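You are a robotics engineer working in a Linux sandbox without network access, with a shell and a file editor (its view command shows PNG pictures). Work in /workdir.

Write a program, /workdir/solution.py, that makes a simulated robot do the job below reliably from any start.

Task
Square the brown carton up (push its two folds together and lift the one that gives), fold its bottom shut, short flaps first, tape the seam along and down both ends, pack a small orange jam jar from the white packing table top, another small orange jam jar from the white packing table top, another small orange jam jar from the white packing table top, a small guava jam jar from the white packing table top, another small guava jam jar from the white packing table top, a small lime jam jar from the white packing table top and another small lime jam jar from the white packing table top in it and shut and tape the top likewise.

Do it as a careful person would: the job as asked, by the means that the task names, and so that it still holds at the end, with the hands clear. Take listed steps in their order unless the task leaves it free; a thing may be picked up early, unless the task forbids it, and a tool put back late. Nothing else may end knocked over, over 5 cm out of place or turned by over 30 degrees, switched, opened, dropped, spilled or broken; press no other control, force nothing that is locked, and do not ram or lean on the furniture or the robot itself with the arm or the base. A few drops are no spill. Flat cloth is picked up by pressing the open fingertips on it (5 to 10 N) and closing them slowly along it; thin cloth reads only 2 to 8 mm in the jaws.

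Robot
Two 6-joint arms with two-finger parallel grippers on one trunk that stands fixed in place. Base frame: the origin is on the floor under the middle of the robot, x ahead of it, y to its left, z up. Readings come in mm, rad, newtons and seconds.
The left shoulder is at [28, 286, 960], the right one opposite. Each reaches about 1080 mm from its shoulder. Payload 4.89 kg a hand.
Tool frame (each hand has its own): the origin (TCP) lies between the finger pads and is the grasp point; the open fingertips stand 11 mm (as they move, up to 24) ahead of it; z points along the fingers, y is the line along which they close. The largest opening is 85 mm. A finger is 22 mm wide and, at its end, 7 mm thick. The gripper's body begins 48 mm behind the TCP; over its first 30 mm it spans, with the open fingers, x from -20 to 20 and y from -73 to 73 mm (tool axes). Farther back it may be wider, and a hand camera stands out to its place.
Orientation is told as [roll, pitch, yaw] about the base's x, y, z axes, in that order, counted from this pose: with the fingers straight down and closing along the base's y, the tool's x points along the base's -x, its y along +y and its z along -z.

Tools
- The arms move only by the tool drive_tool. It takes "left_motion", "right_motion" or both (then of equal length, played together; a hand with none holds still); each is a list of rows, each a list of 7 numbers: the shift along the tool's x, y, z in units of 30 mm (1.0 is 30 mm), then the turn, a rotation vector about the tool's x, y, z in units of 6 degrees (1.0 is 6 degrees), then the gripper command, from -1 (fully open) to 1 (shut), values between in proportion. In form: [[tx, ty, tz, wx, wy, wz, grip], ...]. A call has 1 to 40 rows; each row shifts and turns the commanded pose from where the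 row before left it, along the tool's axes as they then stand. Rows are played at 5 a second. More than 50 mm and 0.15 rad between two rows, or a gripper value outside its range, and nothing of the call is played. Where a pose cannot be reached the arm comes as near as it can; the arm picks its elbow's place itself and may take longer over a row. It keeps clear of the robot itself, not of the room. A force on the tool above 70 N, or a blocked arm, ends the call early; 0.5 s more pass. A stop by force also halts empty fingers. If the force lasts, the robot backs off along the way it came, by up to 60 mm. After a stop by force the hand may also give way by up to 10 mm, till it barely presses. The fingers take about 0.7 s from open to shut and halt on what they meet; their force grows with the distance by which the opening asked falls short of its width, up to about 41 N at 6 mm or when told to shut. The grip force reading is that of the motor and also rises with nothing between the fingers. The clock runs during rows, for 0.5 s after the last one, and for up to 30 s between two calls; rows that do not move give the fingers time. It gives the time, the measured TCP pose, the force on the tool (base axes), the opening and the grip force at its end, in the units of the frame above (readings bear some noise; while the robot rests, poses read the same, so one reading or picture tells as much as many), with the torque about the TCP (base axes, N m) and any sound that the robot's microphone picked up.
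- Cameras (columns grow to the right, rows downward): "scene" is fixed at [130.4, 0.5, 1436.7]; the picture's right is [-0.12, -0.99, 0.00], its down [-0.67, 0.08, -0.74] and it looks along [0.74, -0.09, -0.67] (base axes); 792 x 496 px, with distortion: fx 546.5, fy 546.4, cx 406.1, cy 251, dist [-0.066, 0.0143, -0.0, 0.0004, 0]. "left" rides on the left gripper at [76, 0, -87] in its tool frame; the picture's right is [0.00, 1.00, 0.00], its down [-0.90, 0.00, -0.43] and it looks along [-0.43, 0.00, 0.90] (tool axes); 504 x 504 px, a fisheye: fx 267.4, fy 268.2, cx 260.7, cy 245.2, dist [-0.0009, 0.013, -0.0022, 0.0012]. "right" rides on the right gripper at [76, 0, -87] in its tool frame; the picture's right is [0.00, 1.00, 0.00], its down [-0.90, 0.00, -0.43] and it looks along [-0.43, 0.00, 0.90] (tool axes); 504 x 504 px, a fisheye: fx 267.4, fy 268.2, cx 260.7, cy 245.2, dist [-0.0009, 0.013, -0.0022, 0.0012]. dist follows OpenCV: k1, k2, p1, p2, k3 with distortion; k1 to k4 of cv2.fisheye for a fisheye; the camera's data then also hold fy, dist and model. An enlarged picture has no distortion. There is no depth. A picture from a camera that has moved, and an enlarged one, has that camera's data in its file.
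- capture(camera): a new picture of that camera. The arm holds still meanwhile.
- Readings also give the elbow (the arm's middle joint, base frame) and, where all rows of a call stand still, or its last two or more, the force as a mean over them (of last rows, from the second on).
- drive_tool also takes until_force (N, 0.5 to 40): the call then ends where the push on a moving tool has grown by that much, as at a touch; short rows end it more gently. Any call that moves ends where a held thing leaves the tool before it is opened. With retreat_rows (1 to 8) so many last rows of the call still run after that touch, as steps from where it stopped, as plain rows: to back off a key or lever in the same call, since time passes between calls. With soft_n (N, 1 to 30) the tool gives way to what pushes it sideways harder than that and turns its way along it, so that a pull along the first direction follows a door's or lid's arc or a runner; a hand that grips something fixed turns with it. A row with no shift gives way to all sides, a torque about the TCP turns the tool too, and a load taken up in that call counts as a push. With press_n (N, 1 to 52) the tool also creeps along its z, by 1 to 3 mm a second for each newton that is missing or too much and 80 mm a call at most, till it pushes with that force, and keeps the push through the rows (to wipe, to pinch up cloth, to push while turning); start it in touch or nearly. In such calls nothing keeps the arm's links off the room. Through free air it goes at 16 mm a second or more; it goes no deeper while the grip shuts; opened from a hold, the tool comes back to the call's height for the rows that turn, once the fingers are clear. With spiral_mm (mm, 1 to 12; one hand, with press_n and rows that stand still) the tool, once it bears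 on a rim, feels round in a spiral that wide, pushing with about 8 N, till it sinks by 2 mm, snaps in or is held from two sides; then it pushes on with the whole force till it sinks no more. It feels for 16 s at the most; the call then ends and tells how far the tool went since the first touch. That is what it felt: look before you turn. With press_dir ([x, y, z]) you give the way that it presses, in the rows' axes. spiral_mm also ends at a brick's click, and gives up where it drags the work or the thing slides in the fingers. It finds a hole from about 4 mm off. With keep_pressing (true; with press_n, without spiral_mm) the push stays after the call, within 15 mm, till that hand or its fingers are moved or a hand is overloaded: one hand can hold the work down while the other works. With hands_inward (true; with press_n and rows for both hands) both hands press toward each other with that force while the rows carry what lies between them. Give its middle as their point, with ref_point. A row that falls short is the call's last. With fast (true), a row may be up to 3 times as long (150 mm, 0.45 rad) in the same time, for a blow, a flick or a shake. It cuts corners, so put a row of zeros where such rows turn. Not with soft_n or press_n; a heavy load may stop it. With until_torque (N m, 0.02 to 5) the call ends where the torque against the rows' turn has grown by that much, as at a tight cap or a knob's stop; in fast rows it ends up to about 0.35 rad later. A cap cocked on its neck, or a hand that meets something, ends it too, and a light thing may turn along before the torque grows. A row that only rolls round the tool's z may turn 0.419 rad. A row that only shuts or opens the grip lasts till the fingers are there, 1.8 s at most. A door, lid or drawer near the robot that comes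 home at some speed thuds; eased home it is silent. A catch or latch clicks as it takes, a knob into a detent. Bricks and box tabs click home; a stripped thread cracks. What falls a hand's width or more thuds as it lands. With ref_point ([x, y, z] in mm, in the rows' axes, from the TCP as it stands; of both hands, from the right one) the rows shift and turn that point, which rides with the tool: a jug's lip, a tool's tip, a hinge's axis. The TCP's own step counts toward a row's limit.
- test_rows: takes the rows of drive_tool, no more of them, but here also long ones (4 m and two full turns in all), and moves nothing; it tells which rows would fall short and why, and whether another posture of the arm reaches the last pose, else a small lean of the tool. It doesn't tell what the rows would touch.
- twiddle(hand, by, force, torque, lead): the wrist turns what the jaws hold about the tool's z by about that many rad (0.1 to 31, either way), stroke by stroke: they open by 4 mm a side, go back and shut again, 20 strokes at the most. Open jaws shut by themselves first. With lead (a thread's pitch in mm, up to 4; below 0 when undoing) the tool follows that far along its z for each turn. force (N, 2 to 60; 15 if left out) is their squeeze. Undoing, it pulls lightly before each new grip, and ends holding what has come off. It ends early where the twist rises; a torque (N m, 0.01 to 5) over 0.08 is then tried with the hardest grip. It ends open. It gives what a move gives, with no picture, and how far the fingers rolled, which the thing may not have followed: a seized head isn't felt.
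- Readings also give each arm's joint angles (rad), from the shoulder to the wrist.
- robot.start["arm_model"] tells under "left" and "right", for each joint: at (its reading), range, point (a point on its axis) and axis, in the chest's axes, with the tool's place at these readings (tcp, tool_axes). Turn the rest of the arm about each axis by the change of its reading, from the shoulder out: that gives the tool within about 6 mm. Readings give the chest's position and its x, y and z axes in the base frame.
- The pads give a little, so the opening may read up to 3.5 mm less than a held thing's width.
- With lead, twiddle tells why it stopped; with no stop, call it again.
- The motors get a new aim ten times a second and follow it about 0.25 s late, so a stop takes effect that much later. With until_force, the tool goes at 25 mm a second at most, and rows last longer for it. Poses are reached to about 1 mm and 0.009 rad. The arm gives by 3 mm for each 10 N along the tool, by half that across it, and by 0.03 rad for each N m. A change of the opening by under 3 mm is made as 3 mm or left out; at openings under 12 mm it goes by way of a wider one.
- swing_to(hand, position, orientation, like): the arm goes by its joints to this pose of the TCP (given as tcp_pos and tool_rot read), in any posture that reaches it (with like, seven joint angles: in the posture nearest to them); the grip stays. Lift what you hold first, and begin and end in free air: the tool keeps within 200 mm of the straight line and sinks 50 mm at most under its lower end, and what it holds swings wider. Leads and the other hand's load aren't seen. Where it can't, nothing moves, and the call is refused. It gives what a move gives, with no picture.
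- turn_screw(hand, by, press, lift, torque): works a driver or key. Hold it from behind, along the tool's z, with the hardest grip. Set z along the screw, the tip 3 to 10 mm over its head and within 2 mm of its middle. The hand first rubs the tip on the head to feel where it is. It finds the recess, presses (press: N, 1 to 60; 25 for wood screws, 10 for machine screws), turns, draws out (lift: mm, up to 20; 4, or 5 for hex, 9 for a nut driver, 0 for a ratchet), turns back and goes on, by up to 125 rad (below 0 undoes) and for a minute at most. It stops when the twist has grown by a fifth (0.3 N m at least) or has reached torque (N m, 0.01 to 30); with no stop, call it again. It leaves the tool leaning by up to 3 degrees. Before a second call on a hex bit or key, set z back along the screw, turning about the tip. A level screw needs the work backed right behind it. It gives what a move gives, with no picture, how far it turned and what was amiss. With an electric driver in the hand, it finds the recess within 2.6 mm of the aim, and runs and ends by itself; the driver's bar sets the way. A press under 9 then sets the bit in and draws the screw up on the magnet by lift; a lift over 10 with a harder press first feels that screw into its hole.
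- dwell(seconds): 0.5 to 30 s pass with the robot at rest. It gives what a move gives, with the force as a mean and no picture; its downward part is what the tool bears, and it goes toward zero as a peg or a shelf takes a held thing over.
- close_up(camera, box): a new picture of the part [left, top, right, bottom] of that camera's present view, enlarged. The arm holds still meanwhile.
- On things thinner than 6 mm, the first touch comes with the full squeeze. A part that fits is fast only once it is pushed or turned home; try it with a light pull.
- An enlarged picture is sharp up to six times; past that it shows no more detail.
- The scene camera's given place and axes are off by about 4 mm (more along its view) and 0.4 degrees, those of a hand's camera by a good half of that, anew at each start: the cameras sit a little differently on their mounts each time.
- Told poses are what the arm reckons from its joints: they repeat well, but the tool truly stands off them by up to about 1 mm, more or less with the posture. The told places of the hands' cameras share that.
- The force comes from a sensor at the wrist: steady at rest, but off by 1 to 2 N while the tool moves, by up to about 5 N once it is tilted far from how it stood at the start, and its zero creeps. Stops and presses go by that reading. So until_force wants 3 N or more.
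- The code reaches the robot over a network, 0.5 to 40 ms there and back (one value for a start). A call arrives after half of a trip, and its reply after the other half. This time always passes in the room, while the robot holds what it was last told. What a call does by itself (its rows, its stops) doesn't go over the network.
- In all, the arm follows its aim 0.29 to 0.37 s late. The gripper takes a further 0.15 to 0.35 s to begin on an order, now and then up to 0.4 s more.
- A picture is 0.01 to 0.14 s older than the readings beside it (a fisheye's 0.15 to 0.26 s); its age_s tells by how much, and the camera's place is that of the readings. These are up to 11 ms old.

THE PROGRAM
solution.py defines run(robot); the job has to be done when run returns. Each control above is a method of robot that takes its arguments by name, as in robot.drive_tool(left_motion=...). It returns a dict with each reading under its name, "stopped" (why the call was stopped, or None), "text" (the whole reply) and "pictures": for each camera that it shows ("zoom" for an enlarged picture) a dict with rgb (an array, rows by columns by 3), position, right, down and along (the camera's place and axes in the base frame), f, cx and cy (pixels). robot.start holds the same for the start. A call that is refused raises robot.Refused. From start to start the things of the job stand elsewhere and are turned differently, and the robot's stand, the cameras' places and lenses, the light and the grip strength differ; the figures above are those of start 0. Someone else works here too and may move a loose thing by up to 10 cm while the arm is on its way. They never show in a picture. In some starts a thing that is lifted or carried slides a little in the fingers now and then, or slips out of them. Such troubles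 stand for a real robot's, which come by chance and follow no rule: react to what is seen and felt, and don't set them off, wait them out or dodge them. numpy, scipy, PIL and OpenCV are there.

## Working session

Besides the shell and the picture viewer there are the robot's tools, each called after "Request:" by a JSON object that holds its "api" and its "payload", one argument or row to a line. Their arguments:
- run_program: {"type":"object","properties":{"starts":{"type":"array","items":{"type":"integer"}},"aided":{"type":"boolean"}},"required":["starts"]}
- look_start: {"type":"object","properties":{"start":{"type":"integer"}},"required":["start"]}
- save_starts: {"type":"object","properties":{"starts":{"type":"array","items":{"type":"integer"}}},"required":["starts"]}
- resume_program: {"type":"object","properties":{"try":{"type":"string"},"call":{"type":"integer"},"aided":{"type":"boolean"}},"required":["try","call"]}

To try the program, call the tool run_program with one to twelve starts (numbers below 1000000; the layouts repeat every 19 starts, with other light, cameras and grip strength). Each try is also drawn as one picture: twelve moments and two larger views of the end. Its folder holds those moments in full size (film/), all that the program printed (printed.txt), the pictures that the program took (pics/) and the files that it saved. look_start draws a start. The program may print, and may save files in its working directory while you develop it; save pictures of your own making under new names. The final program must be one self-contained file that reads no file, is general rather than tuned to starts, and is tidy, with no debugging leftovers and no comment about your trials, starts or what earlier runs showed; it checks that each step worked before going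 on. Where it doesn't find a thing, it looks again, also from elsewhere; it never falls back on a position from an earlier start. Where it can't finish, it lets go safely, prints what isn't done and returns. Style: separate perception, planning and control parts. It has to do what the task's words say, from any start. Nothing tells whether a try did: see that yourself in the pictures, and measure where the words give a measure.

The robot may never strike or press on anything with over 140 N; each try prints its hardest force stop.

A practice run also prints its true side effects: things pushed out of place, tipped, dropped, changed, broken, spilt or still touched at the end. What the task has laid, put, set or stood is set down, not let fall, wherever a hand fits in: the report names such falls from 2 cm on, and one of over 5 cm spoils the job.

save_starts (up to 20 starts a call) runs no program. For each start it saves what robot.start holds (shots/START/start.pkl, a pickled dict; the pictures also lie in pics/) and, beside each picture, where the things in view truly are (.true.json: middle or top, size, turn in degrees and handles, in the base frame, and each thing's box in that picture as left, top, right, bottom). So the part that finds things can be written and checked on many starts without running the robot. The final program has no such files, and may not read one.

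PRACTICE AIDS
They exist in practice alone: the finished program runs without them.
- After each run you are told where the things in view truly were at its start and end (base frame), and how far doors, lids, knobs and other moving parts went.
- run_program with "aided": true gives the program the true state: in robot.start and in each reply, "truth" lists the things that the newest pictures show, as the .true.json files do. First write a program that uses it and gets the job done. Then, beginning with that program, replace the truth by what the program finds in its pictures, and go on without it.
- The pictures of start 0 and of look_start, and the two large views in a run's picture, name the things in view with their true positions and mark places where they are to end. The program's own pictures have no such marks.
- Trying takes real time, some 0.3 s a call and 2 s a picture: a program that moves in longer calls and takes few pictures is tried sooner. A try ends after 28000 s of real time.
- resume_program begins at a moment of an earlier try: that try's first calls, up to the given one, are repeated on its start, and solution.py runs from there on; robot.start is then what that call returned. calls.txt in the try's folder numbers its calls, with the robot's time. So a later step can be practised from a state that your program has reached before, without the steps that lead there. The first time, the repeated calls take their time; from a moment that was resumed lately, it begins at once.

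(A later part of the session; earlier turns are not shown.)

```bash
cd /workdir && wc -l src/*.py
```

```text
   112 src/p0_geometry.py
   117 src/p1_model.py
   202 src/p2_room.py
   141 src/p3_things.py
   407 src/p4_plans.py
   230 src/p4b_layout.py
   265 src/p5a_views.py
   303 src/p5b_find.py
   136 src/p5c_scene.py
   161 src/p6_control.py
   108 src/p6b_mover.py
   552 src/p7_job.py
  2734 total
```

```bash
cd /workdir && cat src/head.txt src/p0_geometry.py src/p1_model.py src/p2_room.py
```

```text
"""Square a flat carton up, fold and tape its bottom, pack seven jam jars in it, and fold and tape its top.

The parts, in order: geometry and models; planning (room, motions, layout); perception; control; the job.
Nothing is taken for granted about where things are: the table is found first, and its frame is the work frame.
"""

import contextlib
import copy
import dataclasses
import functools
import itertools
import re
import time

import cv2
import numpy as np
from scipy.spatial.transform import Rotation

HANDS = ('left', 'right')
OTHER = {'left': 'right', 'right': 'left'}
DOWN = np.diag([-1.0, 1.0, -1.0])
UP = np.array([0.0, 0.0, 1.0])


class Trouble(Exception):
    """A step could not be done, or did not hold up to its check."""


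# ----------------------------------------------------------------------------
# Geometry: poses are 4 x 4 matrices, lengths in mm, angles in degrees
# ----------------------------------------------------------------------------

def vec(*v):
    return np.array(v, float)


def unit(v):
    v = np.asarray(v, float)
    return v / np.linalg.norm(v, axis=-1, keepdims=True)


def sin(a):
    return np.sin(np.radians(a))


def cos(a):
    return np.cos(np.radians(a))


def rx(a):
    return np.array([[1, 0, 0], [0, cos(a), -sin(a)], [0, sin(a), cos(a)]])


def ry(a):
    return np.array([[cos(a), 0, sin(a)], [0, 1, 0], [-sin(a), 0, cos(a)]])


def rz(a):
    return np.array([[cos(a), -sin(a), 0], [sin(a), cos(a), 0], [0, 0, 1]])


def pose(p=(0, 0, 0), R=None):
    M = np.eye(4)
    M[:3, 3] = p
    if R is not None:
        M[:3, :3] = R
    return M


def shift(x=0.0, y=0.0, z=0.0):
    return pose((x, y, z))


def turn(R):
    return pose(R=R)


def inv(M):
    return pose(-M[:3, :3].T @ M[:3, 3], M[:3, :3].T)


def apply(M, points):
    return np.asarray(points, float) @ M[:3, :3].T + M[:3, 3]


def heading(M):
    return np.degrees(np.arctan2(M[1, 0], M[0, 0]))


def wrap(a, period=360.0):
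    return (a + period / 2) % period - period / 2


def rotvec(R):
    return Rotation.from_matrix(R).as_rotvec()


def blend(a, b, s):
    step = Rotation.from_rotvec(s * rotvec(a[:3, :3].T @ b[:3, :3])).as_matrix()
    return pose(a[:3, 3] * (1 - s) + b[:3, 3] * s, a[:3, :3] @ step)


def aim_tool(p, z, x):
    """Tool pose at p with its fingers along z and its camera side toward x."""
    z = unit(z)
    x = unit(np.asarray(x, float) - z * (z @ x))
    return pose(p, np.c_[x, np.cross(z, x), z])


def segment_gap(a, b, c, d):
    """Distance between the segments a-b and c-d, over any leading axes."""
    u, v, w = b - a, d - c, a - c
    uu, uv, vv = (u * u).sum(-1) + 1e-9, (u * v).sum(-1), (v * v).sum(-1) + 1e-9
    uw, vw = (u * w).sum(-1), (v * w).sum(-1)
    s = np.clip((uv * vw - vv * uw) / (uu * vv - uv * uv + 1e-9), 0, 1)
    t = np.clip((uv * s + vw) / vv, 0, 1)
    s = np.clip((uv * t - uw) / uu, 0, 1)
    return np.linalg.norm(w + s[..., None] * u - t[..., None] * v, axis=-1)


# ----------------------------------------------------------------------------
# The robot's own shape and joints
# ----------------------------------------------------------------------------

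FINGER = 11.0
CAMERA_AT = vec(76, 0, -87)
BEAM_AT, BEAM_HALF = shift(20, 0, -211), vec(140, 555, 49)        # the beam that bears the arms, from the chest


def tip_length(gap):
    """How far the fingertips stand ahead of the grasp point at this opening."""
    return float(np.interp(gap, [0, 30, 45, 60, 85], [24, 23.7, 22.3, 19, 11]))


class Solid:
    """A convex obstacle, bounded by planes."""

    def __init__(self, frame, low, high, cuts=()):
        planes = [(-np.eye(3)[i], -low[i]) for i in range(3)] + [(np.eye(3)[i], high[i]) for i in range(3)]
        planes += [(unit(n), unit(n) @ p) for n, p in cuts]
        self.normals = np.array([frame[:3, :3] @ n for n, _ in planes])
        self.offsets = np.array([d for _, d in planes]) + self.normals @ frame[:3, 3]

    def distance(self, points):
        d = points @ self.normals.T - self.offsets
        return np.maximum(d.max(-1), np.linalg.norm(np.maximum(d[..., :6], 0), axis=-1))


class Arm:
    """Joints and bounding capsules of one arm; poses are given in the work frame."""

    UPPER, FORE, SIDE, DROP, TOOL = 425.0, 392.0, 134.0, 100.0, 242.0
    LIMITS = np.array([[-2.967, 2.967], [-1.658, 1.954], [0.035, 2.862], [-1.152, 4.764], [0.0, 2.967],
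                       [-3.054, 3.054]])
    LINK_RADII = [62, 60, 52, 58, 42, 41, 41, 40]
    HAND = [((0, -48, -62), (0, 48, -62), 23), ((40, 0, -110), (83, 0, -96), 19), ((-38, 0, -88), (-38, 0, -105), 19)]
    PARKINGS = [vec(swing, back, bend, bend + back, 1.57, 0) for swing, back, bend in (
        (0.2, 0, 1.7), (-0.1, 0, 1.7), (-0.4, 0, 1.7), (-0.7, 0, 1.7), (0.4, -0.3, 1.1), (0.7, -0.3, 1.0), (1.0, -0.3, 0.9))]
    FIRST_MOVING = 4
    SELF_PAIRS = np.array([(a, b) for a in range(5, 13) for b in range(3)] + [(a, 4) for a in range(8, 13)] + [(4, 0)])

    def __init__(self, hand, chest):
        self.sign = 1.0 if hand == 'left' else -1.0
        self.chest = chest
        self.root = vec(60, 420 * self.sign, 0)
        self.beam = Solid(chest @ BEAM_AT, -BEAM_HALF, BEAM_HALF)
        self.mast = Solid(chest, (-120, -20, -162), (-80, 20, 560))

    @property
    def place(self):
        return apply(self.chest, self.root)

    def joints(self, poses):
        """Joint angles for tool poses, and by how many mm each pose lies out of reach."""
        M, s = inv(self.chest) @ np.asarray(poses), self.sign
        t = M[:, :3, 2]
        W = M[:, :3, 3] - self.TOOL * t - self.root
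        r = np.hypot(W[:, 0], W[:, 1])
        az = np.arctan2(W[:, 1], W[:, 0]) + s * np.arcsin(np.minimum(1, self.SIDE / r))
        d, a = np.c_[np.cos(az), np.sin(az), 0 * az], np.c_[-np.sin(az), np.cos(az), 0 * az]
        q5 = np.arccos(np.clip(-s * (t * a).sum(1), -1, 1))
        ps = np.arctan2((t * d).sum(1), t[:, 2]) - np.pi / 2
        e = np.sin(ps)[:, None] * d + np.cos(ps)[:, None] * UP
        P = W - self.DROP * e
        x, z = (P * d).sum(1), P[:, 2]
        q3 = np.arccos(np.clip((x * x + z * z - self.UPPER ** 2 - self.FORE ** 2) / (2 * self.UPPER * self.FORE), -1, 1))
        q2 = np.arctan2(x, z) - np.arctan2(self.FORE * np.sin(q3), self.UPPER + self.FORE * np.cos(q3))
        q4 = (q2 + q3 + np.pi / 2 - ps + 1.3) % (2 * np.pi) - 1.3
        q6 = np.arctan2(-s * (t * np.cross(-e, M[:, :3, 0])).sum(1), -(e * M[:, :3, 0]).sum(1))
        beyond = np.maximum(np.hypot(x, z) - self.UPPER - self.FORE, self.SIDE + 40 - r)
        return np.c_[-s * az, q2, q3, q4, q5, q6], beyond

    def chain(self, q):
        """Tool poses and the links' end points for rows of joint angles."""
        s, az = self.sign, -self.sign * q[:, 0]
        d, inward = np.c_[np.cos(az), np.sin(az), 0 * az], -s * np.c_[-np.sin(az), np.cos(az), 0 * az]

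        def ray(angle):
            return np.sin(angle)[:, None] * d + np.cos(angle)[:, None] * UP

        B = self.root + 0 * d
        E = B + self.UPPER * ray(q[:, 1])
        W1 = E + self.FORE * ray(q[:, 1] + q[:, 2])
        ps = q[:, 1] + q[:, 2] - q[:, 3] + np.pi / 2
        e = ray(ps)
        t = np.sin(q[:, 4:5]) * ray(ps + np.pi / 2) + np.cos(q[:, 4:5]) * inward
        W2 = W1 + self.SIDE * inward
        W = W2 + self.DROP * e
        x = -e * np.cos(q[:, 5:6]) + s * np.cross(t, e) * np.sin(q[:, 5:6])
        M = np.tile(np.eye(4), (len(q), 1, 1))
        M[:, :3] = np.stack([x, np.cross(t, x), t, W + self.TOOL * t], -1)
        links = np.array([(B - 130 * UP, B), (B, B + 150 * inward), (B + 138 * inward, E + 138 * inward),
                          (E + 150 * inward, E), (E + 7 * inward, W1 + 7 * inward), (W1 - 10 * inward, W2),
                          (W2 - 20 * e, W), (W - 20 * t, W + 122 * t)])
        return self.chest @ M, apply(self.chest, links.transpose(2, 0, 1, 3))

    def capsules(self, q, gap, held=()):
        """End points and radii: eight links, three parts of the hand, two fingers, then what is held."""
        M, links = self.chain(q)
        fingers = [((0, k * (gap / 2 + 4), tip_length(gap) - 9), (0, k * (gap / 4 + 26), -40), 9) for k in (1, -1)]
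        parts = self.HAND + fingers + list(held)
        ends = np.array([p[:2] for p in parts], float)
        hand = np.einsum('nij,ckj->ncki', M[:, :3, :3], ends) + M[:, None, None, :3, 3]
        return np.concatenate([links, hand], 1), np.array(self.LINK_RADII + [p[2] for p in parts], float)

    def own_margin(self, q, ends, radii):
        """Room in mm before the arm meets itself, its stand, a joint's end, its own axis or a stretched wrist."""
        a, b = self.SELF_PAIRS.T
        body = segment_gap(ends[:, a, 0], ends[:, a, 1], ends[:, b, 0], ends[:, b, 1]) - radii[a] - radii[b]
        beam = self.beam.distance(ends[:, 5:]).min(-1) - radii[5:]
        mast = self.mast.distance(ends[:, 2:]).min(-1) - radii[2:]
        limit = np.minimum(q - self.LIMITS[:, 0], self.LIMITS[:, 1] - q).min(1)
        ahead = self.UPPER * np.sin(q[:, 1]) + self.FORE * np.sin(q[:, 1] + q[:, 2]) + self.DROP * np.cos(q[:, 1] + q[:, 2] - q[:, 3])
        return np.min([body.min(1) - 33, beam.min(1) - 22, mast.min(1) - 35, ahead - 115,
                       250 * (limit - 0.04), 250 * (q[:, 4] - 0.25)], 0)


# ----------------------------------------------------------------------------
# Planning: the room that a motion has, and routes through free air
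# ----------------------------------------------------------------------------

class Plan:
    """Named strokes of one hand or both; its first stroke is a start in free air."""

    def __init__(self, gaps, touch=(), held=None, **notes):
        self.gaps, self.touch, self.held, self.notes, self.strokes = gaps, touch, held or {}, notes, []

    def add(self, name, paths, **pace):
        self.strokes.append((name, {h: np.reshape(p, (-1, 4, 4)) for h, p in paths.items()}, pace))
        return self

    @property
    def start(self):
        return {h: p[0] for h, p in self.strokes[0][1].items()}

    def beside(self, other):
        """This plan played together with a plan of the same strokes for the other hand."""
        plan = Plan({**self.gaps, **other.gaps}, self.touch, **self.notes)
        plan.strokes = [(name, {**a, **b}, pace) for (name, a, pace), (_, b, _) in zip(self.strokes, other.strokes)]
        return plan

    def until(self, name):
        """This plan without what comes after the strokes of that name."""
        plan = Plan(self.gaps, self.touch, self.held, **self.notes)
        plan.strokes = self.strokes[:1 + max(i for i, stroke in enumerate(self.strokes) if stroke[0] == name)]
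        return plan

    def frames(self):
        """The poses of the hands at every waypoint."""
        rows = {h: [p] for h, p in self.start.items()}
        for _, paths, _ in self.strokes[1:]:
            for i in range(max(map(len, paths.values()))):
                for h, row in rows.items():
                    row.append(paths[h][min(i, len(paths[h]) - 1)] if h in paths else row[-1])
        return {h: np.array(row) for h, row in rows.items()}


class Room:
    """What the arms have to keep clear of; margins are mm beyond the least clearance."""

    AMPLE = 15.0
    ALONG = np.linspace(0, 1, 7)[:, None]
    FIRST_HAND, FIRST_FINGER = 7, 11
    LINK_PAD, HAND_PAD = 12.0, 8.0

    def __init__(self, chest):
        self.solids = {}
        self.place_robot(chest)

    def place_robot(self, chest):
        self.chest, self.arms = chest, {h: Arm(h, chest) for h in HANDS}

    def margins(self, joints, gaps, held, touch=(), others=None):
        """Margin at every row of joint angles; hands and what they hold may meet the solids in touch.

        With 'hand' in touch, the hands may come close. others gives the joint angles and opening of a hand that stands still."""
        found, shapes = [], []
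        for h, q in joints.items():
            ends, radii = self.shape(h, q, gaps[h], held)
            found.append(self.arms[h].own_margin(q, ends, radii - self.padding(radii)))
            shapes.append((ends, radii))
            points = ends[:, :, :1] + self.ALONG * (ends[:, :, 1:] - ends[:, :, :1])
            for name, solids in self.solids.items():
                last = None if name not in touch else self.FIRST_FINGER if name == 'table' else self.FIRST_HAND
                parts = slice(Arm.FIRST_MOVING, last)
                found += [(solid.distance(points[:, parts]).min(-1) - radii[parts]).min(-1) for solid in solids]
        shapes += [self.shape(h, q[None], gap, held) for h, (q, gap) in (others or {}).items() if h not in joints]
        if len(shapes) == 2:
            found.append(self.spacing(*shapes, 'hand' in touch))
        return np.min(found, 0)

    def padding(self, radii):
        return np.where(np.arange(len(radii)) < self.FIRST_HAND, self.LINK_PAD, self.HAND_PAD)

    def shape(self, hand, q, gap, held):
        ends, radii = self.arms[hand].capsules(q, gap, held.get(hand, ()))
        return ends, radii + self.padding(radii)

    def spacing(self, first, second, close=False):
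        """The margin between the shapes of the two arms; with close, they may come nearer, the hands within a few mm."""
        (a, ra), (b, rb) = first, second
        gaps = segment_gap(a[:, :, None, 0], a[:, :, None, 1], b[:, None, :, 0], b[:, None, :, 1]) - ra[:, None] - rb
        if close:
            hands = 6 * (gaps[:, self.FIRST_HAND:, self.FIRST_HAND:] + 2 * self.HAND_PAD)
            gaps += self.LINK_PAD
            gaps[:, self.FIRST_HAND:, self.FIRST_HAND:] = hands
        return gaps.min((1, 2))

    def without(self, *names):
        room = copy.copy(self)
        room.solids = {name: solids for name, solids in self.solids.items() if name not in names}
        return room

    def including(self, **solids):
        room = copy.copy(self)
        room.solids = {**self.solids, **solids}
        return room

    def clearance(self, points):
        """The margin of a set of points of the carton, or of each of several, from the other things on and round the table."""
        solids = itertools.chain(*self.without('table', 'carton').solids.values())
        return np.min([solid.distance(points).min(-1) for solid in solids], 0) - 5

    def margin(self, plan, place=None, others=None):
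        """The least margin of a plan, moved to place if that is given."""
        joints, least = {}, np.inf
        for h, poses in plan.frames.items():
            joints[h], beyond = self.arms[h].joints(poses if place is None else place @ poses)
            least = min(least, -beyond.max() - 5)
            if np.abs(np.diff(joints[h], axis=0)).max(initial=0) > 2.0:
                return -500.0
        return least if least < -20 else min(least, self.margins(joints, plan.gaps, plan.held, plan.touch, others).min())

    def best(self, plans, place=None, others=None):
        """The first plan with ample margin, else the one with the most; and that margin."""
        choice, most = None, -np.inf
        for plan in plans:
            margin = self.margin(plan, place, others)
            if margin > most:
                choice, most = plan, margin
            if most >= self.AMPLE:
                break
        return choice, min(most, self.AMPLE)

    def resting(self, plan, place=np.eye(4)):
        """The joint angles and openings with which a plan leaves its hands."""
        return {h: (self.arms[h].joints(place @ poses[-1:])[0][0], plan.gaps[h]) for h, poses in plan.frames.items()}

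    def parking(self, plan, place=np.eye(4)):
        """Joint angles at which the hand that has no part in this plan is well out of its way, and the margin between the arms."""
        ((working, poses),) = plan.frames.items()
        poses = place @ np.vstack([poses, [shift(z=120) @ poses[0]]])
        swept = self.shape(working, self.arms[working].joints(poses)[0], plan.gaps[working], plan.held)
        choice, most = None, -np.inf
        for q in Arm.PARKINGS:
            margin = self.spacing(swept, self.shape(OTHER[working], q[None], 85, {})).min()
            if margin > most + 1:
                choice, most = q, margin
            if most >= 40:
                break
        return choice, most


class Route:
    """A way through free air, found by growing a tree of joint angles from each of its ends."""

    WEIGHTS = vec(30, 30, 20, 12, 10, 4)          # a unit of length moves a hand by about 25 mm at most
    AMPLE, TRIALS = 10.0, 600

    def __init__(self, room, start, goal, gaps, held, others):
        self.arms, self.ends = [room.arms[h] for h in goal], np.array([[q[h] for h in goal] for q in (start, goal)])
        self.margins = lambda states: room.margins(dict(zip(goal, states.transpose(1, 0, 2))), gaps, held, (), others)
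        self.at_ends = self.margins(self.ends)

    def length(self, a, b):
        return (np.abs(a - b) @ self.WEIGHTS).max(-1)

    def line(self, a, b):
        return np.linspace(a, b, int(self.length(a, b)) + 2)

    def advance(self, a, b):
        """The farthest state on the line from a to b that is freely reached; near the ends, less margin will do."""
        line = self.line(a, b)
        wanted = np.min([least - 3 + 3 * self.length(line, end) for least, end in zip(self.at_ends, self.ends)], 0)
        blocked = np.flatnonzero(self.margins(line) < np.minimum(wanted, self.AMPLE))
        return line[max(blocked[0] - 2, 0)] if len(blocked) else b

    def sample(self, spread, chance):
        """A state that lies off the straight way by about spread, mostly higher."""
        shares = np.clip(chance.uniform(-0.4, 1.4) + chance.normal(size=(len(self.arms), 1)) * spread / 600, 0, 1)
        state = self.ends[0] + shares * (self.ends[1] - self.ends[0])
        for q, arm in zip(state, self.arms):
            moved = pose(spread * (chance.normal(size=3) * (0.5, 0.5, 0.4) + (0, 0, 0.6))) @ arm.chain(q[None])[0]
            q[:5] = arm.joints(moved)[0][0, :5] + chance.normal(size=5) * (0, 0, 0, 1, 1) * spread / 900
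        return state

    def find(self, seed=0):
        """The states along the way, or None; with a seed, it is not the straight way."""
        chance, trees = np.random.default_rng(seed), [[[end]] for end in self.ends]
        for trial in range(20 * seed, self.TRIALS):
            target = self.sample(chance.uniform(30, min(60 + 6 * trial, 320)), chance) if trial else self.ends[1]
            for tree in trees[::-1] if trial % 2 else trees:
                near = min(tree, key=lambda branch: self.length(branch[-1], target))
                tree.append(near + [self.advance(near[-1], target)])
                met, target = tree[-1][-1] is target, tree[-1][-1]
            if met:
                knots = trees[0][-1] + trees[1][-1][-2::-1]
                knots = knots if seed else self.shortened(knots)
                return np.vstack([self.line(a, b)[:-1] for a, b in zip(knots, knots[1:])] + [self.ends[1:]])
        return None

    def shortened(self, knots):
        if len(knots) < 3:
            return knots
        last = next((i for i in range(len(knots) - 1, 1, -1) if self.advance(knots[0], knots[i]) is knots[i]), 1)
        return knots[:1] + self.shortened(knots[last:])
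```

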